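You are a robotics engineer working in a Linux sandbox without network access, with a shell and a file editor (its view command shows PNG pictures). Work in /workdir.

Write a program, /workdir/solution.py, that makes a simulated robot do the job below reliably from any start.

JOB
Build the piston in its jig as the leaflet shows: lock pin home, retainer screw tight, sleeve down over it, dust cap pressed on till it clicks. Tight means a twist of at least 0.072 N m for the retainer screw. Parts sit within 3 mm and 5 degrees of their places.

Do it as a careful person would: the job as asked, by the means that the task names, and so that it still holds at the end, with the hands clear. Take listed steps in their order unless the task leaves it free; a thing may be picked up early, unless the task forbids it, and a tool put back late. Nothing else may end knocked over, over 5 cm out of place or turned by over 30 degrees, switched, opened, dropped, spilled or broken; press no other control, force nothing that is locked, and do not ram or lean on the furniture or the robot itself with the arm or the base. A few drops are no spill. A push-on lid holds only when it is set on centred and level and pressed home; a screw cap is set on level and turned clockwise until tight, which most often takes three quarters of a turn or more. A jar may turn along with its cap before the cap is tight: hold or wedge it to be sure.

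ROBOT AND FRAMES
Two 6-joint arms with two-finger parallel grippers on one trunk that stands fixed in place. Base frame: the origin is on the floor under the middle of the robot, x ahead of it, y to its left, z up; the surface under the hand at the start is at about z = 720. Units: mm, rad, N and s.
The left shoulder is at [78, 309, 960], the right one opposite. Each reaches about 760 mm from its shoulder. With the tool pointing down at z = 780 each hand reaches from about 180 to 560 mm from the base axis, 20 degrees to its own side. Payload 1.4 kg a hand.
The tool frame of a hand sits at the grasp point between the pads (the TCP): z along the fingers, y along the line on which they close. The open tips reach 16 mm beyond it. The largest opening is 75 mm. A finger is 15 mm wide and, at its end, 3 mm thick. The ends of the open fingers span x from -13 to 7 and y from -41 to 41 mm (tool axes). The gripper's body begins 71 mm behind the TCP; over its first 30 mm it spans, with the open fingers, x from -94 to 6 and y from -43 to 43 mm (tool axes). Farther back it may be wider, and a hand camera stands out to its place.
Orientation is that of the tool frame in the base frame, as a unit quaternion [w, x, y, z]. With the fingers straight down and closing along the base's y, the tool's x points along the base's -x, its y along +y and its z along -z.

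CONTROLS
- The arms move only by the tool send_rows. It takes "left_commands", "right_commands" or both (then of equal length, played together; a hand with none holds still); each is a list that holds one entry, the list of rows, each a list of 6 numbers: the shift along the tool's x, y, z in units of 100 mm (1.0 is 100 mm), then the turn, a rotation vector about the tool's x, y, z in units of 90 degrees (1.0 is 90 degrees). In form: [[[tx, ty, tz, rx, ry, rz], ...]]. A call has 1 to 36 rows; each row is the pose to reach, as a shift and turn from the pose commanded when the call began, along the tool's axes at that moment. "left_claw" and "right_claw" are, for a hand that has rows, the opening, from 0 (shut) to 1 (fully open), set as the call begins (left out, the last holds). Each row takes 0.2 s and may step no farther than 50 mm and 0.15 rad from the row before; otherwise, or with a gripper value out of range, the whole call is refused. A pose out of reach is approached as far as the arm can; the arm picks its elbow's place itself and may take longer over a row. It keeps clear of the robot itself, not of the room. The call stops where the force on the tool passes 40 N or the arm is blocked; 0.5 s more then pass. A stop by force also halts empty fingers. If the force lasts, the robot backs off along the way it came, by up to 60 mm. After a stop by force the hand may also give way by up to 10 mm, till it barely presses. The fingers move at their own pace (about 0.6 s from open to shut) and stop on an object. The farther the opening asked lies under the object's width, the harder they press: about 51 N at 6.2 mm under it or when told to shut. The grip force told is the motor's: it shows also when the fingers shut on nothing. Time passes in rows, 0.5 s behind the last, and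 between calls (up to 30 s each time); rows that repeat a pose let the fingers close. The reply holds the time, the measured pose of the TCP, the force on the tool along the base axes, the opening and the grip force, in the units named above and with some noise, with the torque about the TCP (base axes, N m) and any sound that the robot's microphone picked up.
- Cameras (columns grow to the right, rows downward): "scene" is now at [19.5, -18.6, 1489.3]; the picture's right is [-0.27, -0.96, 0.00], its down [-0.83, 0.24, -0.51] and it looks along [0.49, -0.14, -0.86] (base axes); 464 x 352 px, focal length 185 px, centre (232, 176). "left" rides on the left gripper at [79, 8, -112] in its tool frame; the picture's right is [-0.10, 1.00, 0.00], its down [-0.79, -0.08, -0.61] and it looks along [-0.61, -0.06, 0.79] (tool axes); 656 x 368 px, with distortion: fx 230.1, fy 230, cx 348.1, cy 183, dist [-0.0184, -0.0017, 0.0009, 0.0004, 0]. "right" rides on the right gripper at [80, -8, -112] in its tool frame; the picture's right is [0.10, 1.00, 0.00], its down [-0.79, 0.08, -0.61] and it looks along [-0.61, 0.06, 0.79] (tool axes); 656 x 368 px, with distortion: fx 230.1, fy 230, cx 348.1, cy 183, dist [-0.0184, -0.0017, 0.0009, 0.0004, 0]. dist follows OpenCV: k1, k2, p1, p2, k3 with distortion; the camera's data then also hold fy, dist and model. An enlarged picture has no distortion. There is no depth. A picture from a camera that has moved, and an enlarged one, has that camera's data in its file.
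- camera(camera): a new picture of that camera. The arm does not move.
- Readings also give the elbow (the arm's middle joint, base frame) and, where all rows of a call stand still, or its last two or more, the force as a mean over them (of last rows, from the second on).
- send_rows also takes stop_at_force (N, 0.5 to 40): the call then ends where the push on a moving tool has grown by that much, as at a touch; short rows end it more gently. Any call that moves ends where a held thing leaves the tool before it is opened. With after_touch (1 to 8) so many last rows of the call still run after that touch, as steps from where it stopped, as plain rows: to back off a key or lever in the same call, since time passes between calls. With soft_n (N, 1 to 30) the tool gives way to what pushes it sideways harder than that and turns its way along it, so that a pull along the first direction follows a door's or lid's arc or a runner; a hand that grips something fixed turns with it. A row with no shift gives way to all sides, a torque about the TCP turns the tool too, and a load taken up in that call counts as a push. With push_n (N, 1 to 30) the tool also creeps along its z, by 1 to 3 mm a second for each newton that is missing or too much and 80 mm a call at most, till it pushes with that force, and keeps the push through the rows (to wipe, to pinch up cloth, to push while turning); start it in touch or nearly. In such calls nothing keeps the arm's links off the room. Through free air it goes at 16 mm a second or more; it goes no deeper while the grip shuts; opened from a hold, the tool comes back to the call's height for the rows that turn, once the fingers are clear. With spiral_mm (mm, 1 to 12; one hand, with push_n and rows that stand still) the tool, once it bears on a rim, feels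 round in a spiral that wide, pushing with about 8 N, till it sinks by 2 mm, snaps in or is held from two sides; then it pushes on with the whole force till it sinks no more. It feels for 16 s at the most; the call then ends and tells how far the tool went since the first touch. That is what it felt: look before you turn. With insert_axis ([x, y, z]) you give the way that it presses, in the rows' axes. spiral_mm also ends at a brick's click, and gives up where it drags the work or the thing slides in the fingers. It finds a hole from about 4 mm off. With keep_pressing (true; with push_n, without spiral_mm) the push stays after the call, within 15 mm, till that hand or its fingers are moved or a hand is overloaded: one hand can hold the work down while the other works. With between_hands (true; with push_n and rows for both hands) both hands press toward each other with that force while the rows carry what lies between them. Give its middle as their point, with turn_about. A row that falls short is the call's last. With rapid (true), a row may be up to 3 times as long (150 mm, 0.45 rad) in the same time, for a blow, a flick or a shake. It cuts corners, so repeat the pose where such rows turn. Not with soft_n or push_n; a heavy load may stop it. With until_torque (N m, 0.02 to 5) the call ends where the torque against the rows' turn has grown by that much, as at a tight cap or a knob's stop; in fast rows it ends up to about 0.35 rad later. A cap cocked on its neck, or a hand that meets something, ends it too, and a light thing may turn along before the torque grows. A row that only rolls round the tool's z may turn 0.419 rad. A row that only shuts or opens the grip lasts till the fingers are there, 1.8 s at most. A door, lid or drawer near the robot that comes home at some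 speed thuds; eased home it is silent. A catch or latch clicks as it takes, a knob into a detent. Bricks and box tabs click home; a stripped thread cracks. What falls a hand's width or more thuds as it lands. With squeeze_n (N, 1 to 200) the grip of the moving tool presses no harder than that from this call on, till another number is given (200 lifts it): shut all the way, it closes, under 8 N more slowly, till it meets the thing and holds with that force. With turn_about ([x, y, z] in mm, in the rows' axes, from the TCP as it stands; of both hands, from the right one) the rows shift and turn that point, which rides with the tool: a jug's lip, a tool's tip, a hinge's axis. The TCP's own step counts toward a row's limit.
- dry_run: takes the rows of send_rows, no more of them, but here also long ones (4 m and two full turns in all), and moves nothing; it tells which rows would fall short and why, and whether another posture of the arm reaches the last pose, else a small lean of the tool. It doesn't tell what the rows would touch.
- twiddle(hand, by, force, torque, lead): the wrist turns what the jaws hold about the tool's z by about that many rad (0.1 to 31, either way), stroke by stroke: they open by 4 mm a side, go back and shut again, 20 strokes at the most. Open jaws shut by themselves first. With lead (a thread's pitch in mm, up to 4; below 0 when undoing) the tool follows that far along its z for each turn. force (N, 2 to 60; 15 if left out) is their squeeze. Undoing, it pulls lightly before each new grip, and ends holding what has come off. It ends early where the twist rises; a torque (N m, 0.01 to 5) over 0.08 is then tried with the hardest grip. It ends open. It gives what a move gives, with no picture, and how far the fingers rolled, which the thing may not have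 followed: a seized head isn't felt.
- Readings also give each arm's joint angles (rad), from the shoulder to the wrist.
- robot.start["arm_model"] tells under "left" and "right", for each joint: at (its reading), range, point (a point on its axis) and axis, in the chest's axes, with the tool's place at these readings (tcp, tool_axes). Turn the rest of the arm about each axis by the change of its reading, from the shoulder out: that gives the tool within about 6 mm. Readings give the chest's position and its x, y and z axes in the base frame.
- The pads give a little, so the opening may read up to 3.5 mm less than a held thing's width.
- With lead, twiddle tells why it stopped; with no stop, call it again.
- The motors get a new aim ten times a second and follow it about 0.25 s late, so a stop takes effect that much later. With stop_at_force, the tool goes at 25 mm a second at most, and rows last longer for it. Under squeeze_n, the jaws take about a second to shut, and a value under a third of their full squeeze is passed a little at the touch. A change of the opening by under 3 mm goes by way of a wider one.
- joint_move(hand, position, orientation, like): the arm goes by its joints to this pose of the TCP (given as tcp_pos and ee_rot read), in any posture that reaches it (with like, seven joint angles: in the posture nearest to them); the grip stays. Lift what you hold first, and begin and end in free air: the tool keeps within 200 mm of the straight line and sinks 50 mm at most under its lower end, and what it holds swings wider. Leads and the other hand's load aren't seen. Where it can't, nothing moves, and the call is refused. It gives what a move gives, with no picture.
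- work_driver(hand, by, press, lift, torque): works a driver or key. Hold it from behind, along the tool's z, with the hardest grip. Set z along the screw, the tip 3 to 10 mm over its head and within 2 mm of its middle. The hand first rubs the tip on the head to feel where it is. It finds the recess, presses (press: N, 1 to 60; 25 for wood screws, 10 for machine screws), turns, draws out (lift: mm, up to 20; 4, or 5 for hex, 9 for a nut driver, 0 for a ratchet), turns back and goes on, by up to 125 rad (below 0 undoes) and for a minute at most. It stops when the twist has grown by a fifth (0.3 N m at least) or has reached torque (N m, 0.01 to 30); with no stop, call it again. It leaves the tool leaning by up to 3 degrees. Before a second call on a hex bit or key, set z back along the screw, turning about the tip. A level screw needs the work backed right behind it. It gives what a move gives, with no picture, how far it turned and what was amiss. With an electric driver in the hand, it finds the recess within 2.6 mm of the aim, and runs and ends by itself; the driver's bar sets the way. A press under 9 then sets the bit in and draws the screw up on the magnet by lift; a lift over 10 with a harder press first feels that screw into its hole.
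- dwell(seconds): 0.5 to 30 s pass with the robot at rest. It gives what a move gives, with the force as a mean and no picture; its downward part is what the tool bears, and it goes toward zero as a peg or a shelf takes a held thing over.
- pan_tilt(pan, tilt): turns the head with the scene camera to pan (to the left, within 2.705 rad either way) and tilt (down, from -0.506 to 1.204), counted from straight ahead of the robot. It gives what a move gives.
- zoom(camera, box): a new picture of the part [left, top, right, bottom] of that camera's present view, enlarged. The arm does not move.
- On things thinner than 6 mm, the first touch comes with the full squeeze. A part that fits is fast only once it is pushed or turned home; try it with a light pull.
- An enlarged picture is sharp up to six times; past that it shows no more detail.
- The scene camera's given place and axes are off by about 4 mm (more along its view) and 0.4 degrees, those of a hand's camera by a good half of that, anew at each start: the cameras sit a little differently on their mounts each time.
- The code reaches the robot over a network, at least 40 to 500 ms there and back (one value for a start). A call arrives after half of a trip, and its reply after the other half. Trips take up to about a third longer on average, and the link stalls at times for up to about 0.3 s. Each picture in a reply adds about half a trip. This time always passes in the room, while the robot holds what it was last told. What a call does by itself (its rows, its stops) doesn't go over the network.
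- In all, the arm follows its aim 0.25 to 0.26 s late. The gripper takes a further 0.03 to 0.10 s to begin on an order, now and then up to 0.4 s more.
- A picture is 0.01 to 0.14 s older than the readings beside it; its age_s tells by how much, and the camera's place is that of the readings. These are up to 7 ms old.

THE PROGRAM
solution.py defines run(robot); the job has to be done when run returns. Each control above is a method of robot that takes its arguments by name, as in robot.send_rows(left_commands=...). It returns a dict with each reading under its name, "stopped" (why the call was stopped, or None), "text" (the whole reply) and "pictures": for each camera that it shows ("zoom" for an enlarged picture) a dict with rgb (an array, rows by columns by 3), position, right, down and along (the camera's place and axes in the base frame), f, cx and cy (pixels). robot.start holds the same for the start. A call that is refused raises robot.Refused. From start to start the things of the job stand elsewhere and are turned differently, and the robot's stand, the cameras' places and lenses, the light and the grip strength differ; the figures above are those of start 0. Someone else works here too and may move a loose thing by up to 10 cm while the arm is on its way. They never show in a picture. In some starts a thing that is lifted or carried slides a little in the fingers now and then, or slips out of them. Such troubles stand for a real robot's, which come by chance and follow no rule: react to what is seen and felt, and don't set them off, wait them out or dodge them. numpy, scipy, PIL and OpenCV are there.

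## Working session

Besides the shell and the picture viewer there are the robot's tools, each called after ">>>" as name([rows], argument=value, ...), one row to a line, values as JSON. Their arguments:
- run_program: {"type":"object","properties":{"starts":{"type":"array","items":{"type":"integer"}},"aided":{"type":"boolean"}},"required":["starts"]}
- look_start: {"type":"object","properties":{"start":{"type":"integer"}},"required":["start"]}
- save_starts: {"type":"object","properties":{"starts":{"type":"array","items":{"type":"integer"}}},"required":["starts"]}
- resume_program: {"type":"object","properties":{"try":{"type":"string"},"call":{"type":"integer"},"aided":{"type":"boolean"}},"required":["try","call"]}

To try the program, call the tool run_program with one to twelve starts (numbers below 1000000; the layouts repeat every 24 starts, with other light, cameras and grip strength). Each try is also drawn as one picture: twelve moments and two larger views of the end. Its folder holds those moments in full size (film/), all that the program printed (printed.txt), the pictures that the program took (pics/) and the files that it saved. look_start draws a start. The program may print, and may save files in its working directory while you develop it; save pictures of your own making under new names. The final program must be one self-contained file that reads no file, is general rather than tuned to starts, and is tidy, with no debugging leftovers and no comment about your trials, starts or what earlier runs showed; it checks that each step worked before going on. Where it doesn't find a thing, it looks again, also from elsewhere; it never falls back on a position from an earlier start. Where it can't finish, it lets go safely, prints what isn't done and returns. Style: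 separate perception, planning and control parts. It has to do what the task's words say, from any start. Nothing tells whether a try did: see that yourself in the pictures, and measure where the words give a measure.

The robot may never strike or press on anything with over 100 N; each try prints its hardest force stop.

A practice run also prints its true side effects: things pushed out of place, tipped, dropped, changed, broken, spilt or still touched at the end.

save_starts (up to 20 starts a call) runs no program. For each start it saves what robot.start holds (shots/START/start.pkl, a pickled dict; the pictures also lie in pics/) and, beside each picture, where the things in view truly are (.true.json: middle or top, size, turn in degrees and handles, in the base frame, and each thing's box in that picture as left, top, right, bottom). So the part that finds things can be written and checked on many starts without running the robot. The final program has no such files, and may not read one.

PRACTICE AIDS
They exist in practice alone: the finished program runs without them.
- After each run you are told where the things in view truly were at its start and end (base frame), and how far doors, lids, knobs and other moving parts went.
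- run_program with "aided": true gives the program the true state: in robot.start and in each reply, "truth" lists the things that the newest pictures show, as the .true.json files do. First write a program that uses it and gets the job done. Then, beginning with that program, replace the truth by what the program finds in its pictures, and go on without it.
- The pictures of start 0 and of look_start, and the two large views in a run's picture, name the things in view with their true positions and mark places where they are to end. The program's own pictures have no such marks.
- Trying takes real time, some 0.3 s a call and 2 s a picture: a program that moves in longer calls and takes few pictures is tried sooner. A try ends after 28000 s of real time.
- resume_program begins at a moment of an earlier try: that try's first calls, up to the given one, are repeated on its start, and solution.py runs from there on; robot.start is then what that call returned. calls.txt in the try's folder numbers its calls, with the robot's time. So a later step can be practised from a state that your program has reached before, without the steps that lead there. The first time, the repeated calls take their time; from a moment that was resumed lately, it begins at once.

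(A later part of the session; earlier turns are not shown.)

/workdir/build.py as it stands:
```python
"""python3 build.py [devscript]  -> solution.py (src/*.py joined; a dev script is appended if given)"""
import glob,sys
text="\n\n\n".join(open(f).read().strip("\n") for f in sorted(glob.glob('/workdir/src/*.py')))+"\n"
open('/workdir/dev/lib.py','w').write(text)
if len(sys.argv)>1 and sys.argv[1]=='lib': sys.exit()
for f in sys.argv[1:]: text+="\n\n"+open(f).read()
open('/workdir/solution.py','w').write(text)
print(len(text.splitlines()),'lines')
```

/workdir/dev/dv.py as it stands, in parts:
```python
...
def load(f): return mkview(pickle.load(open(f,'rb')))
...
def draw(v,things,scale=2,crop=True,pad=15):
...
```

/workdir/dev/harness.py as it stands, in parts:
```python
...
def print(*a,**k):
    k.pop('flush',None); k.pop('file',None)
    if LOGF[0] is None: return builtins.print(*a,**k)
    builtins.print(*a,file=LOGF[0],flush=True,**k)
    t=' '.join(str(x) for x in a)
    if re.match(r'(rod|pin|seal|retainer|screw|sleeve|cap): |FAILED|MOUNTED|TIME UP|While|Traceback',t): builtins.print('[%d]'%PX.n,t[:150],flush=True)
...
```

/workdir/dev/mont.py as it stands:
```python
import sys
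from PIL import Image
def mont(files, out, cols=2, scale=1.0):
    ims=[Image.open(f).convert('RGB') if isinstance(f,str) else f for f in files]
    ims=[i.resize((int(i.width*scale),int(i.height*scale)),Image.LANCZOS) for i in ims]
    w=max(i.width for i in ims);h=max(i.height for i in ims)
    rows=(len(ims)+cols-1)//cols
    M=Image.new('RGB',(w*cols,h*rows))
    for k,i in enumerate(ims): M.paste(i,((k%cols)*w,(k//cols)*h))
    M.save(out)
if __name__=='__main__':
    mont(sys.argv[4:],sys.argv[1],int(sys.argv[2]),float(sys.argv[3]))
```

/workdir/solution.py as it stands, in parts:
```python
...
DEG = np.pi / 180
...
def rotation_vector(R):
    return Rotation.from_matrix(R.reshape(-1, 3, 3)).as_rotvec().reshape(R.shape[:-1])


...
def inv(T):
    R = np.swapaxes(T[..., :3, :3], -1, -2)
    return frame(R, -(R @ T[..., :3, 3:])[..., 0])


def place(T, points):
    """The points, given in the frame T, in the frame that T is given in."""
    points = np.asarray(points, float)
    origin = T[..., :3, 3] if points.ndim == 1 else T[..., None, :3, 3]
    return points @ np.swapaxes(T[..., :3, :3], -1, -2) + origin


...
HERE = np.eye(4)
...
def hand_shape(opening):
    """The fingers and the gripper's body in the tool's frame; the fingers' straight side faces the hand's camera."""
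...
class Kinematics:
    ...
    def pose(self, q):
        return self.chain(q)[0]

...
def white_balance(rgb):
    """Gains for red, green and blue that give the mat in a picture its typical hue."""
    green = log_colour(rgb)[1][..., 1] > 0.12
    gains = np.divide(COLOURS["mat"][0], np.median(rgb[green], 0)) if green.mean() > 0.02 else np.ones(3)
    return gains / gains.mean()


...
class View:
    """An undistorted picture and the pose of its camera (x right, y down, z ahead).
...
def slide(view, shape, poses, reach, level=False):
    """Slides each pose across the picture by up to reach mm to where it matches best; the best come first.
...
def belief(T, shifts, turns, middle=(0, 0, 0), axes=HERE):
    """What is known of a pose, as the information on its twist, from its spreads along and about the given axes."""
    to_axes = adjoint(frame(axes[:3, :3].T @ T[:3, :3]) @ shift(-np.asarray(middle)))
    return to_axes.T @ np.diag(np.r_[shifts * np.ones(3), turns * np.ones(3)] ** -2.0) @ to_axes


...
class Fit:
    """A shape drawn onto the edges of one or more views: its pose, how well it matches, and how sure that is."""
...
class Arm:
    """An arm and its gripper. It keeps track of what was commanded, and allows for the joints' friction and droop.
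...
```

View /workdir/runs/042_start144/film.png

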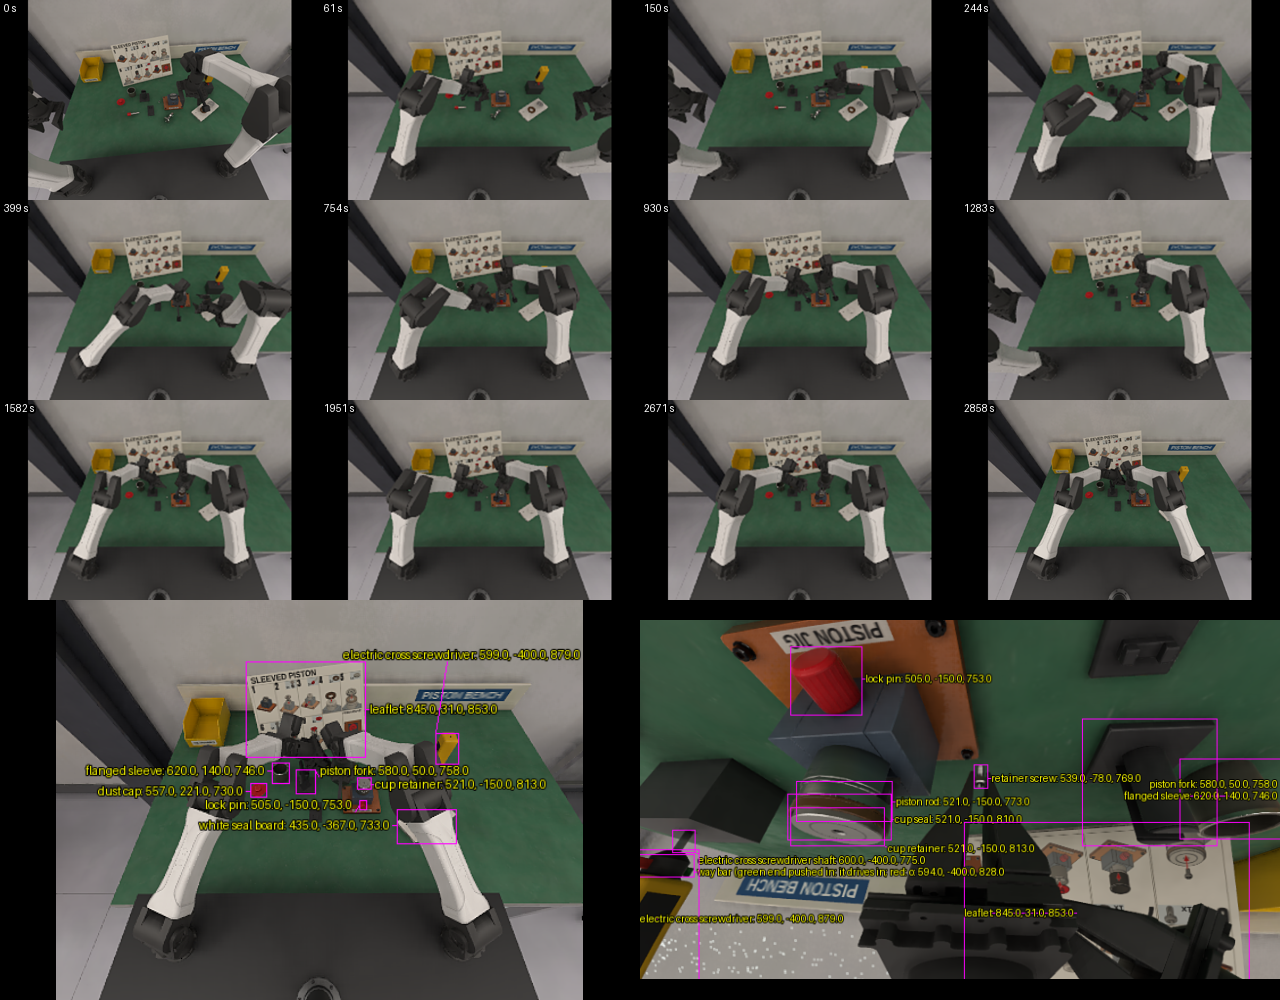

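View /workdir/runs/042_start136/film.png

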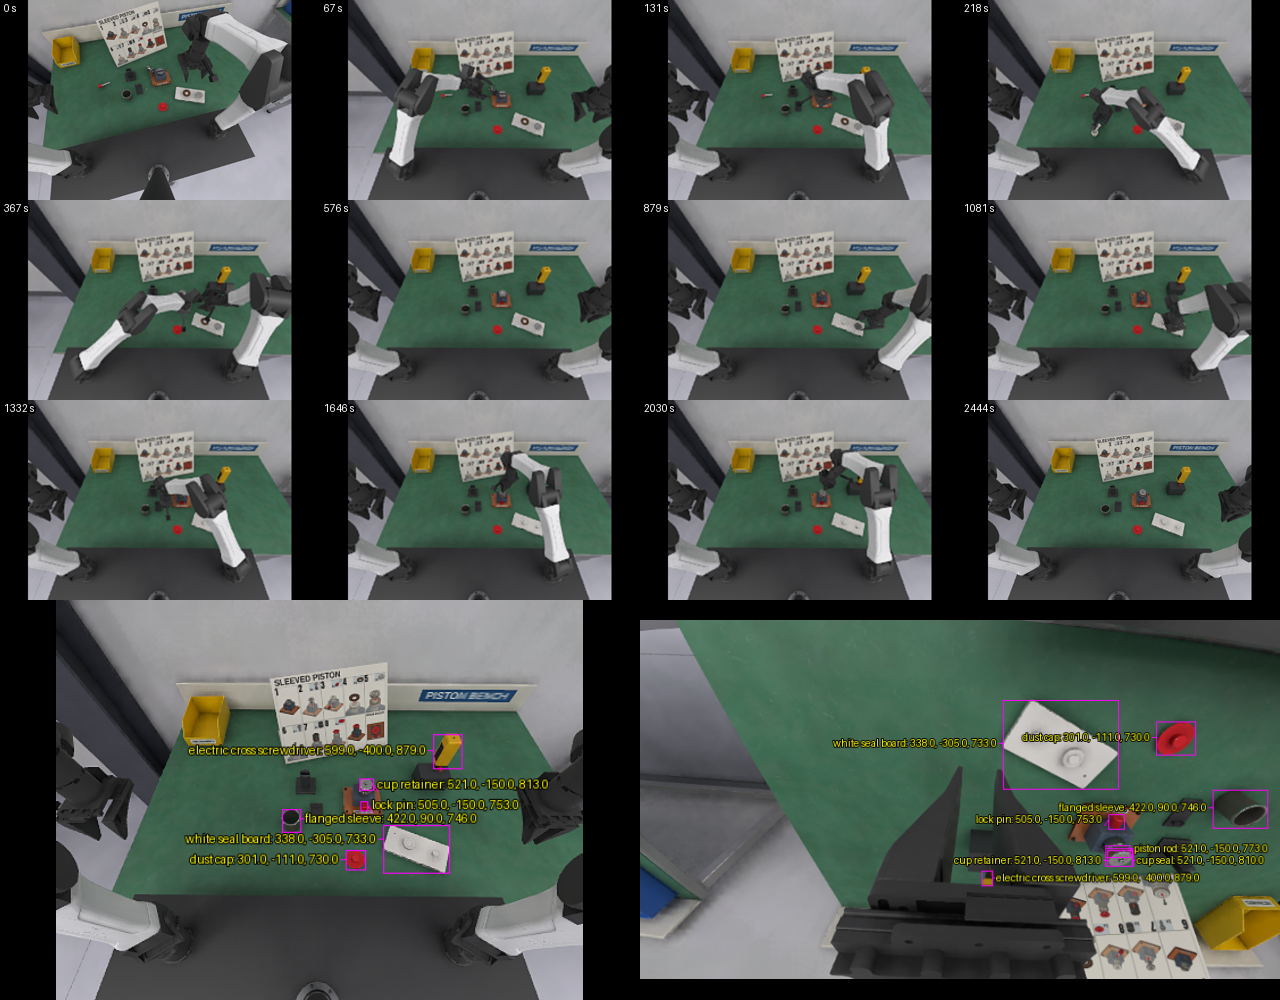

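```bash
cd /workdir; cat src/50_arm.py src/60_cell.py
```

```text
# ======================================================================================================
# Control
# ======================================================================================================

OPEN = 75.0


def camera_pose(picture):
    axes = np.transpose([picture[key] for key in ("right", "down", "along")])
    return frame(Rotation.from_matrix(axes).as_matrix(), picture["position"])


class Arm:
    """An arm and its gripper. It keeps track of what was commanded, and allows for the joints' friction and droop.

    A moving joint trails its command by band and droop; one at rest stays put under a command that is poise ahead of it.
    """

    BAND = np.array([0.22, 1.3, 0.7, 0.75, 0.65, 0.7]) * DEG
    RUN_UP = np.array([0.55, 0.7, 0.7, 1.0, 1.0, 1.0]) * DEG
    JITTER = np.array([0.07, 0.13, 0.13, 0.17, 0.17, 0.08]) * DEG
    SHAKE = np.array([0, 0, 0, 1.6, 1.6, 2.0]) * DEG
    STIFFNESS = np.array([80, 80, 80, 5, 5, 5]) * 1e3

    def __init__(self, robot, side):
        start = robot.start
        self.robot, self.side = robot, side
        chest = frame(np.transpose(start["chest axes"]), start["chest position"])
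        self.kinematics = Kinematics(start["arm_model"][side], chest)
        self.lens = {key: start["pictures"][side][key] for key in ("f", "cx", "cy")}
        self.lens["size"] = np.array(start["pictures"][side]["rgb"].shape[1::-1])
        self.band = self.BAND.copy()
        self.droop, self.poise, self.play = np.zeros((3, 6))
        self.aim = None
        self.load, self.grip = None, None
        self.clicked = False
        self.reserved = []
        self.other = None
        self.given_mount = inv(self.read(start)) @ camera_pose(start["pictures"][side])
        self.model = ArmModel(self.kinematics, self.given_mount)

    def read(self, reply):
        """Takes in the readings of a reply; gives the tool's pose as read."""
        w, *xyz = reply[self.side + "_ee_rot"]
        T = frame(Rotation.from_quat([*xyz, w]).as_matrix(), reply[self.side + "_tcp_pos"])
        self.q = self.kinematics.nearest(self.kinematics.from_readings(reply[self.side + "_joint angles"]), T)
        self.width = reply[self.side + "_gripper_width"]
        self.force = np.array(reply[self.side + "_force"])
        self.moment = np.array(reply[self.side + "_moment"])
        self.clicked |= any(sound in str(reply.get("heard")) for sound in ("snap", "click"))
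        return T

    def read_camera(self, picture):
        """The camera's place in a picture shows whether the arm has crept since the last readings."""
        self.q = self.kinematics.nearest(self.q, camera_pose(picture) @ inv(self.given_mount))

    @property
    def is_empty(self):
        return self.width < 2

    @property
    def posture(self):
        """The joints' angles behind the play of their gears."""
        return self.q - self.play

    @property
    def tool(self):
        return self.model.tool(self.posture)

    @property
    def camera(self):
        return self.tool @ self.model.mount

    def reach_for(self, T):
        q = self.model.solve(T)
        if (self.kinematics.slack(q) < -0.02).any():
            raise Trouble(f"the {self.side} arm cannot reach there")
        return q

    def jump(self, q):
        """Goes to a posture by the robot's own joint move, which also makes the command known again."""
        T = self.kinematics.pose(q + self.poise)
        x, y, z, w = Rotation.from_matrix(T[:3, :3]).as_quat()
        before = self.q
        self.read(self.robot.joint_move(hand=self.side, position=T[:3, 3].tolist(), orientation=[w, x, y, z],
                                        like=self.kinematics.to_readings(q + self.poise)))
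        self.aim = q + self.poise
        self.play = np.clip(self.play + self.q - before, -self.model.SLACK, self.model.SLACK)

    def send(self, aims, opening=None, **options):
        """Commands the postures, one a row. Raises Trouble if the robot stops the call or the load is lost."""
        rows = [self.aim]
        for aim in aims:
            step = untwist(inv(self.kinematics.pose(rows[-1])) @ self.kinematics.pose(aim))
            rows += list(np.linspace(rows[-1], aim, int(max(norm(step[:3]) / 46, norm(step[3:]) / 0.135)) + 2)[1:])
        if opening is not None:
            options[self.side + "_claw"] = float(np.clip(opening / OPEN, 0, 1))
        for chunk in np.array_split(np.array(rows[1:]), (len(rows) + 34) // 36):
            steps = untwist(inv(self.kinematics.pose(self.aim)) @ self.kinematics.pose(chunk))
            commands = [(steps / np.repeat([100, np.pi / 2], 3)).tolist()]
            reply = self.robot.send_rows(**{self.side + "_commands": commands}, **options)
            q = self.q
            for self.aim in chunk:
                moved = np.clip(q, self.aim - self.droop - self.band, self.aim - self.droop + self.band)
                q, self.play = moved, np.clip(self.play + moved - q, -self.model.SLACK, self.model.SLACK)
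            self.read(reply)
            cut_short = reply["stopped"] or "out of reach" in reply["text"] and "out of reach"
            if cut_short:
                self.start_afresh(reply)
            if self.load and self.is_empty:
                raise Trouble(f"the {self.load} slipped out of the fingers")
            if cut_short:
                raise Stopped(f"the {self.side} arm was stopped: {cut_short}")

    def start_afresh(self, reply):
        """Makes the commands of both arms known again after a stop, and lets fingers that have lost their load shut."""
        self.other.read(reply)
        for arm, q in ((self, self.q), (self.other, self.other.q)):
            arm.aim = q
            with contextlib.suppress(self.robot.Refused):
                arm.jump(q)
        if self.load:
            self.read(self.robot.dwell(seconds=2))

    def aim_for(self, q, ways):
        """The command under which joints that come along these ways end at q; a way of 0 leaves a joint stuck."""
        offset = self.poise + abs(ways) * (self.droop - self.poise)
        return q + offset + ways * (self.band + self.model.SLACK) + (ways == 0) * self.play

    def strain(self, q, point, force):
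        """By how much the joints give way when a point of the tool presses with that force."""
        return force @ self.kinematics.jacobian(q, point)[:3] / self.STIFFNESS

    def note_lag(self, goal, ways):
        """Learns droop and friction from where joints that came along these ways through free air have stopped."""
        lag = (goal - self.posture) * (ways != 0)
        lag *= np.where(abs(lag) > 2.5 * self.JITTER, 0.8, 0.45)
        band = np.clip(self.band + 0.4 * ways * lag, 0.5 * self.BAND, 1.8 * self.BAND)
        self.droop, self.band = self.droop + lag - ways * (band - self.band), band
        strain = self.aim - self.q
        self.droop = np.clip(np.clip(self.droop, strain - 1.5 * self.band, strain + 1.5 * self.band), -2.5 * DEG, 2.5 * DEG)
        if abs(strain).max() > 5 * DEG:
            self.droop = np.zeros(6)
            raise Stopped(f"something holds the {self.side} arm up")

    def follow(self, postures, speed=200.0, free=True, press=np.zeros(3), **options):
        """Moves through the postures at about that speed (mm/s), easing in and out; gives the joints' last ways.

        free says that it touches nothing; press is a force that the fingertips keep up on the way.
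        """
        path = np.vstack([self.posture, postures])
        legs = np.diff(path, axis=0)
        lengths = norm(legs * LEVERS, axis=1) + 1e-6
        along = np.r_[0, np.cumsum(lengths)]
        t = np.linspace(0, 1, int(along[-1] / (0.2 * speed) * 1.25) + 4)[1:]
        stations = along[-1] * (t - 0.1 * np.sin(2 * np.pi * t))
        leg = np.minimum(np.searchsorted(along, stations) - 1, len(legs) - 1)
        rows = path[leg] + legs[leg] * ((stations - along[leg]) / lengths[leg])[:, None]
        ways = np.sign(legs) * (abs(legs) * len(legs) > 0.6 * self.JITTER + 0.1 * DEG)
        strain = np.array([self.strain(q, 14 * Z, press) for q in rows]) if press.any() else 0
        self.send(self.aim_for(rows, ways[leg]) + strain, **options)
        if free:
            self.note_lag(path[-1], (abs(legs[-1]) * len(legs) > self.RUN_UP) * ways[-1])
        return ways[-1]

    def line(self, T, speed=60.0, free=True, **options):
        """Moves the tool straight to a pose."""
        start = self.tool
        poses = between(start, T, int(norm(T[:3, 3] - start[:3, 3]) / 15) + 1)[1:]
        self.follow(self.reach_for(poses), speed, free, **options)

    def draw_back(self, T):
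        """Moves the tool away from what it may touch, straight toward a pose, as far as the arm reaches."""
        poses = between(self.tool, T, 4)[:0:-1]
        self.line(poses[np.argmax(self.kinematics.slack(self.model.solve(poses)) > -0.02)], 40, False)

    def nudge(self, steps, ways):
        """Sets single joints anew: each backs off and creeps along its way to its goal, while the others stick."""
        ways = ways * (steps != 0)
        goal, before = self.posture + steps, self.q
        back = ways * np.maximum(self.RUN_UP + 2 * self.model.SLACK, ways * steps)
        aims = [self.aim_for(goal - back, -ways)] * 2 + list(self.aim_for(np.linspace(goal - back, goal, 7), ways))
        self.send(aims)
        self.poise = np.clip(self.poise - (self.q - before) * (ways == 0), -self.BAND, self.BAND)
        self.note_lag(goal, ways)

    def lead_joint(self, point, way):
        """The joint that alone carries a point of the tool most nearly along a way, and its turn for each mm of it."""
        J = self.kinematics.jacobian(self.posture, point)[:3]
        lead = np.argmax(abs(way @ unit(J.T).T) * (norm(J, axis=0) > 120) + [0, 0.05, 0, 0, 0, 0])
        return lead, 1 / (way @ J[:, lead])

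    def miss(self, T, point, way, gap, tolerance):
        """How far the tool is from standing a gap before the pose T on the lead joint's arc, and each joint's effect.

        Both count in units of the tolerance, which is a distance and an angle.
        """
        lead, rate = self.lead_joint(point, way)
        now = self.model.tool(self.posture + np.eye(6)[lead] * rate * gap)
        J = self.kinematics.jacobian(self.posture, point)
        miss = np.r_[place(T, point) - place(now, point), rotation_vector(T[:3, :3] @ now[:3, :3].T)]
        weights = np.diag(1 / np.repeat(tolerance, 3))
        weights[:3, :3] -= np.outer(unit(J[:3, lead]), unit(J[:3, lead])) * (1 / tolerance[0] - 0.3)
        return weights @ miss, weights @ J

    def line_up(self, T, point, way, gap, tolerance, content=1.0, tries=10):
        """Sets the tool so that one joint alone can carry it into the pose T. Gives whether it had to move."""
        for attempt in range(tries):
            miss, J = self.miss(T, point, way, gap, tolerance)
            if max(norm(miss[:3]), norm(miss[3:])) < (1 + 0.06 * attempt if attempt else content):
                return attempt > 0
            if norm(miss[:3]) * tolerance[0] > 5 or norm(miss[3:]) * tolerance[1] > 2 * DEG:
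                lead, rate = self.lead_joint(point, way)
                self.line(self.model.tool(self.reach_for(T) - np.eye(6)[lead] * rate * gap))
            else:
                along = way @ unit(self.kinematics.jacobian(self.posture, point)[:3].T).T
                self.nudge(best_steps(J, miss, self.JITTER), np.where(abs(along) > 0.25, np.sign(along), 1))
        return True

    def advance(self, T, point, way, beyond=0.0, free=False):
        """Turns the lead joint alone, until a point of the tool is as far along the way as T has it, or beyond."""
        lead, rate = self.lead_joint(point, way)
        steps = np.eye(6)[lead] * rate * (self.behind(T, point, way) + beyond)
        goal = self.posture + steps
        self.send(self.aim_for(np.linspace(self.posture, goal, 7), np.sign(steps)))
        if free:
            self.note_lag(goal, np.sign(steps))

    def lean(self, T, point, force, shake=False, rows=5):
        """Goes for the pose T and, where a point of the tool is held up, presses there with that force and no other."""
        goal = self.reach_for(T)
        strain = self.strain(self.posture, point, force)
        ways = np.clip((goal - self.posture + strain) / (0.25 * DEG), -1, 1)
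        aim = self.aim_for(goal, ways) + strain
        phases = np.arange(8)[:, None] * np.pi / 2 + [0, 0, 0, 0, 1.6, 0.8]
        self.send([*np.linspace(self.aim, aim, rows + 1)[1:], *(aim + self.SHAKE * np.sin(phases))[:8 * shake], aim])

    def feed(self, T, point, way, limit, stride=9.0, enough=1.0, until_click=False):
        """Works a point of the tool along a way to the pose T. Where it sticks, it is pressed and urged onto the axis."""
        least, level, aside = self.behind(T, point, way), 0, np.zeros(3)
        forces = [0, 1.2, 2, 2, *np.geomspace(3, limit, 2 + round(limit / 5)), limit]
        for _ in range(45):
            if least < enough or level == len(forces) or until_click and self.clicked:
                break
            force = min(forces[level], limit)
            try:
                self.lean(shift(-way * max(least - (4 if level else stride), -1)) @ T, point, force * way + aside, level > 1)
            except Stopped:
                break
            off = place(T, point) - place(self.tool, point)
            gain = least - way @ off
            if gain > 1.5 or way @ off < enough:
                least, level, aside = way @ off, max(level - (gain > 7), 0), 0.3 * aside
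            else:
                level += 1
                aside = aside + 0.3 * (off - way * (way @ off)) * (level > 1)
                aside *= min(1, 0.8 * max(force, 1) / max(norm(aside), 1e-6))

    def twist_felt(self, point, ways):
        """The tool's twist (N m) about the upright through a point: the mean of its reading and of the joints' strain."""
        J = self.kinematics.jacobian(self.posture, point)[[0, 1, 2, 5]] / self.STIFFNESS / self.JITTER
        strain = (self.aim - self.q - self.droop - ways * self.band) / self.JITTER
        read = np.cross(self.tool[:3, :3] @ point, self.force)[2] - 1000 * self.moment[2]
        return (np.linalg.lstsq(J.T, strain, rcond=None)[0][3] + read) / 2000

    def behind(self, T, point, way):
        return way @ (place(T, point) - place(self.tool, point))

    def relax(self, **options):
        """Takes the strain out of the joints where they stand."""
        self.send(np.linspace(self.aim, self.q + self.poise, 4)[1:], **options)

    def set_jaws(self, opening, **options):
        self.send([self.q + self.poise] * 7, opening, **options)

    def open_wide(self):
        if self.width < OPEN - 1:
            self.set_jaws(OPEN)


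def best_steps(J, miss, jitter):
    """The turns of at most four joints that are expected to leave the least of a miss."""
    best, least = None, np.inf
    for count in (1, 2, 3, 4):
        for chosen in map(list, itertools.combinations(range(6), count)):
            steps = np.zeros(6)
            steps[chosen] = np.linalg.lstsq(J[:, chosen], miss, rcond=None)[0]
            left = np.sum((miss - J @ steps) ** 2) + np.sum((J * jitter)[:, chosen] ** 2)
            if left < least:
                best, least = steps, left
    return best
class Cell:
    """The robot at its bench: what it knows, and the moves that all steps share."""

    def __init__(self, robot):
        self.bench = Bench()
        self.arms = [Arm(robot, side) for side in ("left", "right")]
        self.arms[0].other, self.arms[1].other = self.arms[::-1]
        self.eyes = Eyes(robot, self.bench, self.arms)
        self.planner = Planner(self.bench, self.arms)
        self.grasps = GraspPlanner(self.planner)

    def parking(self, arm):
        return arm.kinematics.solve(shift([250, np.copysign(450, arm.kinematics.base[1]), 990]) @ DOWN)

    def go(self, arm, q, speed=220.0):
        if norm((q - arm.posture) * LEVERS) > 3:
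            arm.follow(self.planner.route(arm, q), speed)

    def park(self, arm):
        if norm((self.parking(arm) - arm.posture) * LEVERS) > 40:
            self.go(arm, self.parking(arm), 260)

    def park_both(self):
        for arm in sorted(self.arms, key=lambda arm: -arm.tool[2, 3]):
            self.park(arm)

    def look_round(self):
        """Takes the hands out of the head's view and brings the places of the loose things up to date; gives the view."""
        self.park_both()
        return self.eyes.survey_again()

    def watch(self, arm, target, but):
        """Brings a hand to where it sees the target; gives a list with that hand, or an empty one."""
        for _ in range(2):
            q = self.planner.lookout(arm, target, but)
            with contextlib.suppress(NoWay):
                if q is not None:
                    self.go(arm, q)
                    return [arm]
        return []

    def wake(self):
        """Finds the things, and learns where the hands truly are."""
        for arm in self.arms:
            arm.jump(self.parking(arm))
            arm.open_wide()
            self.eyes.fit_mount(arm)
        for pan in (0.0, -0.15, 0.15):
            self.eyes.face_bench(pan)
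            self.eyes.survey()
            if all(name in self.bench.poses for name in ("jig", "driver")):
                break
        if "jig" not in self.bench.poses:
            raise Trouble("the jig is not to be found")
        jig = self.bench.poses["jig"]
        self.bench.poses["jig"] = shift([*jig[:2, 3], TABLE]) @ spin(Z, bearing(jig[:3, 0]))
        for arm in self.arms:
            self.calibrate(arm)
            self.park(arm)
        for name in [name for name in PARTS if name not in self.bench.poses]:
            with contextlib.suppress(Trouble):
                self.search(name)

    def calibrate(self, arm, count=8):
        """Shows the jig to a hand's camera from postures that differ as much as they can."""
        target = place(self.bench.poses["jig"], 45 * Z)
        sights = arm.model.sights
        for _ in range(3 * count):
            if len(sights) >= count:
                return
            first = len(sights) < 2
            q, eyes = self.planner.viewpoints(arm, target, (250, 330) if first else (190, 280), 58 if first else 40, but=["jig"])
            way = unit(eyes - target)
            q = q[(way[:, 2] > 0.35) & (way[:, 2] < 0.9) & (way[:, 0] < 0.3)]
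            apart = norm((q[:, None] - ([s[0] for s in sights] or [arm.posture])) * [1.5, 1, 1, 1, 1, 0.6], axis=2).min(1)
            order = np.argsort(-apart if sights else apart)
            with contextlib.suppress(Trouble):
                if len(order):
                    arm.follow(self.planner.route(arm, q[self.planner.random.choice(order[:4])], 55 if first else 30), 260)
                    self.eyes.sight_jig(arm, (45, 28, 20, 14)[min(len(sights), 3)])
        raise Trouble(f"the {arm.side} camera does not make out the jig")

    def overlook(self, target, distances, slope, but=()):
        """Brings a hand over a spot on the table; gives that hand, if one can get there."""
        arm, q = self.planner.overlook(target, distances, slope, but)
        with contextlib.suppress(NoWay):
            if arm:
                self.park(arm.other)
                arm.open_wide()
                self.go(arm, q)
                return arm
        return None

    def search(self, name):
        """Looks for a loose part with the head's camera, then with the hands', first where the head cannot see."""
        bench, eyes = self.bench, self.eyes
        view = self.look_round()
        (eyes.mark_unchanged if name in eyes.first_poses else eyes.mark_known)(view, name)
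        if self.follow_up(name, eyes.likely_poses(view, name)[:4]):
            return
        x, y = grid(*(np.arange(low, high, 20.0) for low, high in AREA.T))
        spots = np.c_[x, y, np.full(len(x), TABLE + 8)]
        near = norm(spots[:, None] - spots[::3], axis=2) < 90
        free = np.min([prism.distance(spots + 5 * Z) for prism in bench.prisms()], 0) > 0
        chance = np.where(view.screened(spots), 10.0, 1.0) * free
        chance *= 1 + 19 * (norm(spots - eyes.last_seen.get(name, 0), axis=1) < 160)
        for _ in range(9):
            around = near[:, (chance @ near).argmax()]
            target = np.average(spots[around], 0, chance[around] + 1e-9)
            chance[around] *= 0.5
            arm = self.overlook(target, (220, 330), 90 * DEG)
            if arm:
                view = eyes.look(arm, target, 130)
                in_sight = view.inside(view.project(spots), 30) & ~view.screened(spots)
                chance[in_sight & (norm(spots - target, axis=1) < 150)] *= 0.05
                eyes.mark_known(view, name)
                if self.follow_up(name, eyes.likely_poses(view, name)[:1]):
                    return
        raise Trouble(f"the {name} is not to be found")

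    def follow_up(self, name, poses):
        """Takes a close look at each place where a part may lie; gives whether it was found."""
        for T in poses:
            self.bench.poses[name] = T
            arm = self.overlook(self.bench.middle(name), (170, 240), 62 * DEG, [name])
            if arm and self.eyes.examine(arm, name, fallen=True):
                return True
            self.eyes.forget(name, refuted=True)
        return False
```

```bash
cd /workdir; ls runs/042_start136/pics | head -12; cat runs/042_start136/pics/$(ls runs/042_start136/pics | grep json | sed -n 4p); echo; cat dev/vw.py; cat src/24_arm_model.py; grep -n "def hand_shape" -A32 src/*.py | cut -d- -f3- | head -60
```

```text
000_left.json
000_left.png
000_right.json
000_right.png
000_scene.json
000_scene.png
002_zoom.json
002_zoom.png
004_zoom.json
004_zoom.png
006_scene.json
006_scene.png
{"position": [173.2, 457.1, 1101.5], "right": [0.0742, 0.9971, 0.0139], "down": [0.7812, -0.0668, 0.6207], "along": [0.6199, -0.0353, -0.7839], "f": 714.2, "cx": 328.5, "cy": 224.2, "age_s": 0.047}
"""python3 vw.py rundir pattern... [-c cols] [-s scale] [-n no overlay]  -> /tmp/a.png"""
from dv import *
import sys,lib
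Shape.tubes=[]; Shape.shells=[]; Shape.faint=None
def unpl(p,memo):
    k=p[0]
    if k=='shape': return KINDS[p[1]].shape
    if k=='dict': return {a:unpl(b,memo) for a,b in p[1].items()}
    if k in('list','tuple'): return (list if k=='list' else tuple)(unpl(v,memo) for v in p[1])
    if k=='ref': return memo[p[1]]
    if k=='proxy': return None
    if k=='view': return View(*p[1:])
    if k=='obj':
        o=memo[p[2]]=object.__new__(getattr(lib,p[1])); vars(o).update(unpl(p[3],memo)); return o
    return p[1]
def loadv(f):
    d=pickle.load(open(f,'rb')); v=View(d['rgb'],d['f'],d['c'],d['pose']); v.screens=unpl(d['screens'],{}); return v,unpl(d['things'],{})
def loadck(f): return unpl(pickle.load(open(f,'rb'))[1],{})
def files(run,pats): return [f for p in pats for f in sorted(glob.glob(f'/workdir/runs/{run}/v/{p}*'))]
if __name__=='__main__':
    a=sys.argv[1:]; o={'-c':2,'-s':1.}
    for k in o:
        if k in a: i=a.index(k); o[k]=type(o[k])(a[i+1]); del a[i:i+2]
    no='-n' in a; crop='-k' in a; a=[x for x in a if x not in('-n','-k')]; ims=[]
    for f in files(a[0],a[1:]):
        v,th=loadv(f); print(f.split('/')[-1],end=' ')
        if crop:
            ims.append(draw(v,th,o['-s'],True) if not no else draw(v,th,o['-s'],True))
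        else: ims.append(draw(v,[] if no else th,o['-s'],False))
    if crop: sheet(ims,cols=o['-c'],size=1300//o['-c'])
    else: mont(ims,'/tmp/a.png',o['-c'])
NO_BALLS = np.zeros((0, 4))


def hand_balls(opening):
    """Balls (x, y, z, radius) that cover a hand, in the tool's frame; the fingertips are covered closely."""
    balls = [[x, y, -88, 26] for x in (-76, -44, -12) for y in (-26, 26)]
    balls += [[-44, 0, z, 36] for z in (-115, -145)] + [[86, 0, -120, 26], [48, 0, -124, 16], [18, 0, -128, 16]]
    for side in (-1, 1):
        finger = [[x, 1.3, 14.7, 1.3] for x in (5.3, -0.5, -5.5)] + [[x, 1.9, 9, 1.9] for x in (4.7, -3, -10.5)]
        finger += [[x, 2.6, 2, 2.6] for x in (4, -6, -15)] + [[x, 3.5, -7, 3.5] for x in (3, -9, -21)]
        finger += [[x, 5.5, -18, 5.5] for x in (1, -14, -28)] + [[x, 8, -33, 8] for x in (-1, -19, -37)]
        finger += [[x, 14, -55, 14] for x in (-6, -29, -52)] + [[-73, 14, -60, 13]] + [[-87, y, -59, 9.5] for y in (7, 21)]
        finger += [[z - 13.5, 4, z, 4] for z in (-24, -35, -46)]
        balls += [[x, side * (opening / 2 + y), z, r] for x, y, z, r in finger]
    return np.array(balls, float)


class ArmModel:
    """Where an arm truly is for given readings. Its errors are learned from the hand's pictures of the jig."""

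    SLACK = np.array([0.15, 0.08, 0, 0, 0.09, 0.09]) * DEG
    SAG = np.array([0, 0, 0, 1, 1, 1]) * 5.8e-3 * DEG
    SPREAD = np.r_[np.array([1, 1, 1.2, 2.5, 2.5, 2.5]) * DEG, [15] * 3, [DEG] * 3, [2] * 3, [0.5 * DEG] * 3]
    SCATTER = np.array([0.06, 0.06, 0.06, 0.1, 0.1, 0.1]) * DEG
    WEIGHT_AT = np.array([-35.0, 0, -110])

    def __init__(self, kinematics, mount):
        self.kinematics, self.mount = kinematics, mount
        self.errors = np.zeros(18)
        self.trim = np.zeros(6)
        self.sights = []

    def chain(self, q, errors=None):
        """The true pose of the tool, and each joint's axis and a point on it."""
        errors = self.errors + np.r_[self.trim, np.zeros(12)] if errors is None else errors
        T, axes, points = self.kinematics.chain(q)
        lever = np.sum(axes * np.cross(Z, place(T, self.WEIGHT_AT)[..., None, :] - points), -1)
        T, axes, points = self.kinematics.chain(q + errors[:6] + self.SAG * lever)
        base = shift(400 * X + 800 * Z) @ twist(errors[6:12]) @ shift(-400 * X - 800 * Z)
        return base @ T @ twist(errors[12:]), axes, place(base, points)

    def tool(self, q):
        return self.chain(q)[0]

    def solve(self, T, rounds=3):
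        """The posture that truly brings the tool to a pose, or to each of a stack of poses; NaN if out of reach."""
        q = self.kinematics.solve(T)
        guess = np.where(np.isnan(q), [0, 1, -1, -0.5, 0, 0], q)
        for _ in range(rounds):
            q = self.kinematics.solve(T @ inv(self.tool(guess)) @ self.kinematics.pose(guess))
            guess = np.where(np.isnan(q), guess, q)
        return q

    def balls(self, q, opening, extra=NO_BALLS):
        """Centres and radii of the balls that cover the arm, its hand and what that holds."""
        T, axes, points = self.chain(q)
        shoulder, elbow, wrist, neck = (points[..., i, :] for i in (1, 2, 3, 4))
        bend = elbow + 60 * unit(np.cross(wrist - elbow, axes[..., 2, :]))
        arm = [(shoulder + t * (elbow - shoulder), 58) for t in (0.3, 0.65, 1)]
        arm += [(bend + t * (wrist - bend), r) for t, r in ((0.15, 60), (0.4, 45), (0.6, 42), (0.8, 42), (1, 45))]
        arm += [(neck, 45), (neck + 55 * axes[..., 4, :], 48)]
        hand = np.vstack([hand_balls(opening), extra])
        centres = np.concatenate([np.stack([c for c, _ in arm], -2), place(T, hand[:, :3])], -2)
        return centres, np.r_[[r for _, r in arm], hand[:, 3]]

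    def motion(self, q, point):
        """Shift of a point of the room that rides with the tool, and the tool's turn, for a turn of each joint."""
        return self.kinematics.jacobian(q, place(inv(self.tool(q)), point))

    def doubt(self, q, point, scale=1.0):
        """Covariance of that shift and turn, as the joints' play leaves it."""
        J = self.motion(q, point) * self.SCATTER
        return (J @ J.T + np.diag([0.15] * 3 + [0.0003] * 3) ** 2) * scale ** 2

    def learn(self, q, camera, jig, information):
        """Takes in a camera pose that was measured on the jig, with the information on the jig's apparent pose."""
        covariance = np.linalg.inv(information + 1e-4 * np.eye(6)) + self.doubt(q, jig[:3, 3])
        self.sights.append((q, inv(camera) @ jig, np.linalg.cholesky(np.linalg.inv(covariance)).T))
        postures, seen, roots = (np.array(column) for column in zip(*self.sights))

        def misses(errors):
            off = untwist(inv(jig) @ self.chain(postures, errors)[0] @ self.mount @ seen)
            return (roots @ off[..., None])[..., 0]

        weights = np.ones((len(postures), 1))
        for _ in range(5):
            miss = misses(self.errors)
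            changes = [(misses(self.errors + 1e-3 * step) - miss) * weights for step in np.diag(self.SPREAD)]
            J = np.reshape(changes, (18, -1)).T * 1e3
            pull = J.T @ (miss * weights).ravel() + self.errors / self.SPREAD
            self.errors = self.errors - self.SPREAD * np.linalg.solve(J.T @ J + np.eye(18), pull)
            weights = (1 + (misses(self.errors) ** 2).mean(1, keepdims=True) / 6) ** -0.5
        self.trim = np.zeros(6)

    def set_true(self, q, T):
        """Trims the joints' errors so that this posture gives that pose of the tool."""
        for _ in range(2):
            A = self.tool(q)
            miss = np.r_[T[:3, 3] - A[:3, 3], rotation_vector(T[:3, :3] @ A[:3, :3].T)]
            weights = np.repeat([10, 500], 3)
            J = self.kinematics.jacobian(q) * weights[:, None]
            self.trim = self.trim + np.linalg.solve(J.T @ J + 1e4 * np.eye(6), J.T @ (miss * weights))
src/21_things.py:167:def hand_shape(opening):
    """The fingers and the gripper's body in the tool's frame; the fingers' straight side faces the hand's camera."""
    s = Shape(1.5)
    front, back, tip, knee = 6.6, -5.8, 16.0, -10.7
    for side in (-1, 1):
        def at(x, out, z):
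            return [x, side * (opening / 2 + out), z]

        s.line(at(front, 0.3, tip), at(front, 2.3, tip), 3)
        s.line(at(front - 1.5, 0, tip), at(back + 1, 0, tip), 2)
        s.line(at(back - 2, 0, tip - 2), at(-45, 1, -33))
        s.line(at(front, 2.8, tip - 1), at(front, 7.5, knee))
        s.line(at(front, 7.5, knee), at(front, 19.9, -40))
        end = ((front, tip, 2.6), (back, tip, 2.6), (-28, knee, 3), (front, knee, 7.5))
        root = ((front, knee, 7.5), (-28, knee, 3), (-80, -62, 12), (front, -40, 19.9), (front, -71, 27))
        s.hulls.append(Hull([at(x, out, z) for x, z, wide in end for out in (0, wide)]))
        s.hulls.append(Hull([at(x, out, z) for x, z, wide in root for out in (1, wide)]))
    s.hulls.append(Hull(list(itertools.product((-94, 6), (-43, 43), (-71, -101)))))
    s.skin = s.edge_rows[:, :3]
    return s
```

>>> save_starts(starts=[136,137,138,139,140,141,142,143,144,145,146,147])

```text
shots/136: start.pkl, pics/000_scene.true.json, pics/000_right.true.json, pics/000_left.true.json
shots/137: start.pkl, pics/000_scene.true.json, pics/000_right.true.json, pics/000_left.true.json
shots/138: start.pkl, pics/000_scene.true.json, pics/000_right.true.json, pics/000_left.true.json
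shots/139: start.pkl, pics/000_scene.true.json, pics/000_right.true.json, pics/000_left.true.json
shots/140: start.pkl, pics/000_scene.true.json, pics/000_right.true.json, pics/000_left.true.json
shots/141: start.pkl, pics/000_scene.true.json, pics/000_right.true.json, pics/000_left.true.json
shots/142: start.pkl, pics/000_scene.true.json, pics/000_right.true.json, pics/000_left.true.json
shots/143: start.pkl, pics/000_scene.true.json, pics/000_right.true.json, pics/000_left.true.json
shots/144: start.pkl, pics/000_scene.true.json, pics/000_right.true.json, pics/000_left.true.json
shots/145: start.pkl, pics/000_scene.true.json, pics/000_right.true.json, pics/000_left.true.json
shots/146: start.pkl, pics/000_scene.true.json, pics/000_right.true.json, pics/000_left.true.json
shots/147: start.pkl, pics/000_scene.true.json, pics/000_right.true.json, pics/000_left.true.json
```

```bash
cd /workdir; python3 build.py lib >/dev/null; cmp solution.py backup/solution_042.py; cd dev; cat > t90.py <<'E'
from dv import *
import json
from PIL import Image
class R:
    Refused=Exception
ims=[]
for s in range(136,148):
    R.start=pickle.load(open(f'/workdir/shots/{s}/start.pkl','rb'))
    for side,c in (('left',2),('right',4)):
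        arm=Arm(R,side)
        g=white_balance(R.start['pictures'][side]['rgb'])
        j=json.load(open(f'/workdir/runs/042_start{s}/pics/00{c}_zoom.json'))
        rgb=np.array(Image.open(f'/workdir/runs/042_start{s}/pics/00{c}_zoom.png').convert('RGB'))
        rgb=np.uint8(np.minimum(rgb*g+.5,255))
        mount=arm.model.mount; fingers=hand_shape(75)
        view=View(rgb,j['f'],(j['cx'],j['cy']),mount); view.screens=[]
        fits=[Fit([view],fingers,T,belief(T,2,0.004,mount[:3,3])) for T in slide(view,fingers,HERE[None],7)]
        f=fits[0]; m=inv(f.pose)@mount
        print(s,side,'edges %.2f'%f.edges,[round(x.edges,2) for x in fits],'dpos',np.round(m[:3,3]-mount[:3,3],1),'tip',np.round(place(f.pose,16*Z)-16*Z,1),'rot',np.round(rotation_vector(f.pose[:3,:3])/DEG,2))
        if s in(136,144): ims.append(draw(view,[(fingers,f.pose)],1,False))
mont(ims,'/tmp/a.png',2)
E
python3 t90.py; grep -n -B3 -A12 "dwell" ../runs/042_start136/calls.txt | head -60
```

```text
136 left edges 0.77 [np.float64(0.77)] dpos [-3.3  0.4 -0.1] tip [ 3.4 -0.4  0.1] rot [ 0.02  0.03 -0.03]
136 right edges 0.26 [np.float64(0.26)] dpos [-1.7 -0.  -1.1] tip [1.8 0.1 1.2] rot [-0.03  0.03  0.01]
137 left edges 0.82 [np.float64(0.82)] dpos [ 1.6 -2.1  2.4] tip [-1.5  2.2 -2.4] rot [-0.05  0.01  0.04]
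137 right edges 0.82 [np.float64(0.82)] dpos [ 2.   1.2 -1.1] tip [-2.  -1.3  1.1] rot [ 0.08  0.   -0.04]
138 left edges 0.82 [np.float64(0.82)] dpos [-0.7  3.2  4.5] tip [ 0.8 -3.2 -4.5] rot [ 0.05  0.04 -0.05]
138 right edges 0.79 [np.float64(0.79)] dpos [-2.6  3.1  4.3] tip [ 2.6 -3.2 -4.3] rot [ 0.09  0.01 -0.11]
139 left edges 0.82 [np.float64(0.82)] dpos [-2.2 -0.5  3.3] tip [ 2.3  0.6 -3.3] rot [-0.08  0.05  0.06]
139 right edges 0.78 [np.float64(0.78)] dpos [-0.3 -0.5  1. ] tip [ 0.3  0.3 -1. ] rot [ 0.16  0.   -0.13]
140 left edges 0.83 [np.float64(0.83)] dpos [-1.2  4.7  0.2] tip [ 1.3 -4.7 -0.2] rot [-0.02  0.03  0.  ]
140 right edges 0.82 [np.float64(0.82)] dpos [-2.5  2.5  3.8] tip [ 2.6 -2.4 -3.8] rot [-0.03  0.05  0.01]
141 left edges 0.83 [np.float64(0.83)] dpos [ 3.3 -0.3  0.7] tip [-3.1  0.3 -0.6] rot [-0.02  0.07  0.  ]
141 right edges 0.82 [np.float64(0.82)] dpos [ 0.4 -0.5  2.6] tip [-0.2  0.4 -2.6] rot [ 0.06  0.05 -0.06]
142 left edges 0.83 [np.float64(0.83)] dpos [ 1.9 -1.2  2.8] tip [-1.9  1.4 -2.8] rot [-0.1   0.01  0.08]
142 right edges 0.79 [np.float64(0.79)] dpos [-0.4  2.9  2. ] tip [ 0.5 -3.  -1.9] rot [0.03 0.05 0.01]
143 left edges 0.82 [np.float64(0.82)] dpos [-1.9  1.2  1.6] tip [ 1.9 -1.4 -1.6] rot [ 0.13  0.01 -0.09]
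143 right edges 0.81 [np.float64(0.81)] dpos [-4.5 -0.7 -0.2] tip [4.7 0.6 0.3] rot [ 0.06  0.05 -0.04]
144 left edges 0.79 [np.float64(0.79)] dpos [ 4.4 -1.7 -0. ] tip [-4.3  1.6  0.1] rot [ 0.08  0.08 -0.1 ]
144 right edges 0.53 [np.float64(0.53)] dpos [ 2.3  1.4 -0.3] tip [-2.3 -1.5  0.3] rot [ 0.08 -0.03 -0.03]
145 left edges 0.78 [np.float64(0.78)] dpos [ 0.5  0.5 -0.5] tip [-0.5 -0.4  0.5] rot [-0.02  0.01 -0.  ]
145 right edges 0.82 [np.float64(0.82)] dpos [ 3.8 -3.4 -1.5] tip [-3.8  3.4  1.5] rot [ 0.04 -0.   -0.09]
146 left edges 0.79 [np.float64(0.79)] dpos [ 2.8  2.3 -2.6] tip [-2.9 -2.3  2.5] rot [ 0.01 -0.01 -0.05]
146 right edges 0.81 [np.float64(0.81)] dpos [ 4.1 -4.  -3.9] tip [-4.1  4.1  3.9] rot [-0.09  0.02  0.08]
147 left edges 0.49 [np.float64(0.49)] dpos [-0.8 -3.4  1.7] tip [ 0.9  3.2 -1.7] rot [ 0.08  0.02 -0.05]
147 right edges 0.84 [np.float64(0.84)] dpos [ 2.2  1.1 -3.5] tip [-2.  -1.1  3.6] rot [-0.03  0.08  0.05]
```

View /tmp/a.png

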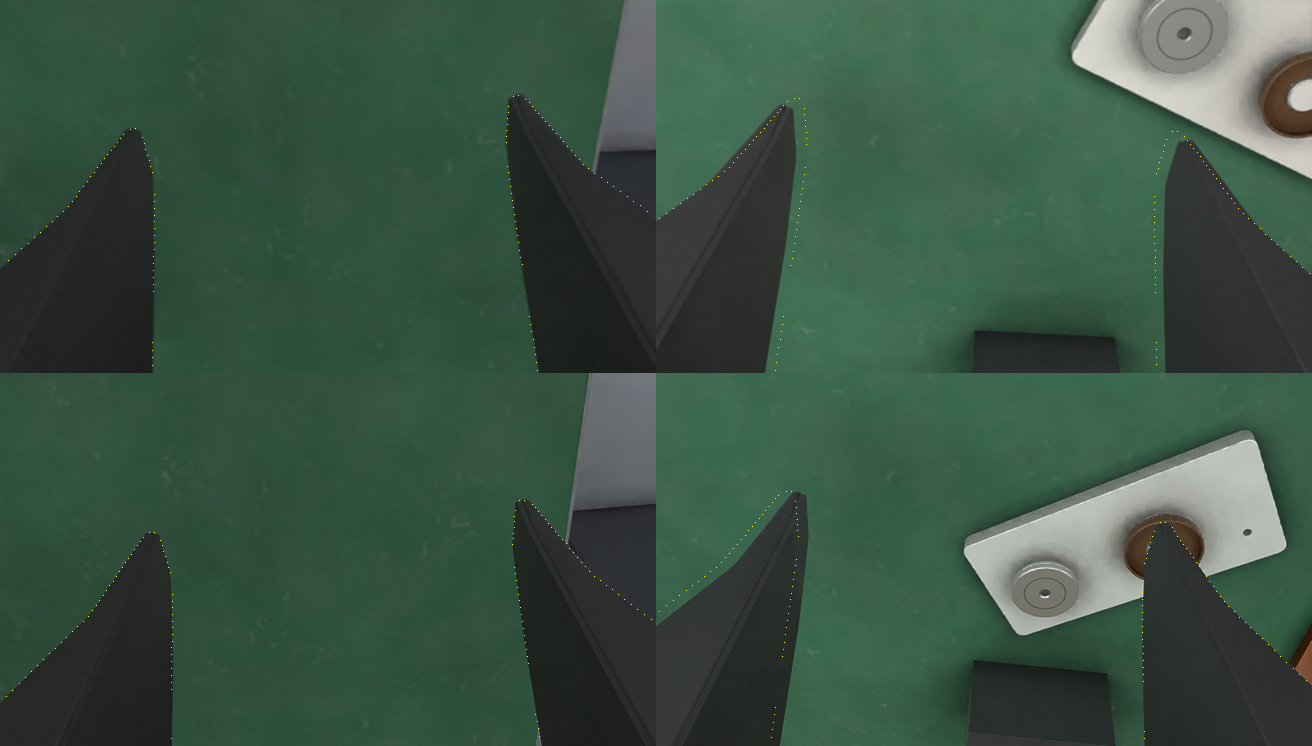

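>>> save_starts(starts=[121,123,124,125,126,127,128,129,130,131,132,133,134,135])

```text
shots/121: start.pkl, pics/000_scene.true.json, pics/000_right.true.json, pics/000_left.true.json
shots/123: start.pkl, pics/000_scene.true.json, pics/000_right.true.json, pics/000_left.true.json
shots/124: start.pkl, pics/000_scene.true.json, pics/000_right.true.json, pics/000_left.true.json
shots/125: start.pkl, pics/000_scene.true.json, pics/000_right.true.json, pics/000_left.true.json
shots/126: start.pkl, pics/000_scene.true.json, pics/000_right.true.json, pics/000_left.true.json
shots/127: start.pkl, pics/000_scene.true.json, pics/000_right.true.json, pics/000_left.true.json
shots/128: start.pkl, pics/000_scene.true.json, pics/000_right.true.json, pics/000_left.true.json
shots/129: start.pkl, pics/000_scene.true.json, pics/000_right.true.json, pics/000_left.true.json
shots/130: start.pkl, pics/000_scene.true.json, pics/000_right.true.json, pics/000_left.true.json
shots/131: start.pkl, pics/000_scene.true.json, pics/000_right.true.json, pics/000_left.true.json
shots/132: start.pkl, pics/000_scene.true.json, pics/000_right.true.json, pics/000_left.true.json
shots/133: start.pkl, pics/000_scene.true.json, pics/000_right.true.json, pics/000_left.true.json
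shots/134: start.pkl, pics/000_scene.true.json, pics/000_right.true.json, pics/000_left.true.json
shots/135: start.pkl, pics/000_scene.true.json, pics/000_right.true.json, pics/000_left.true.json
```

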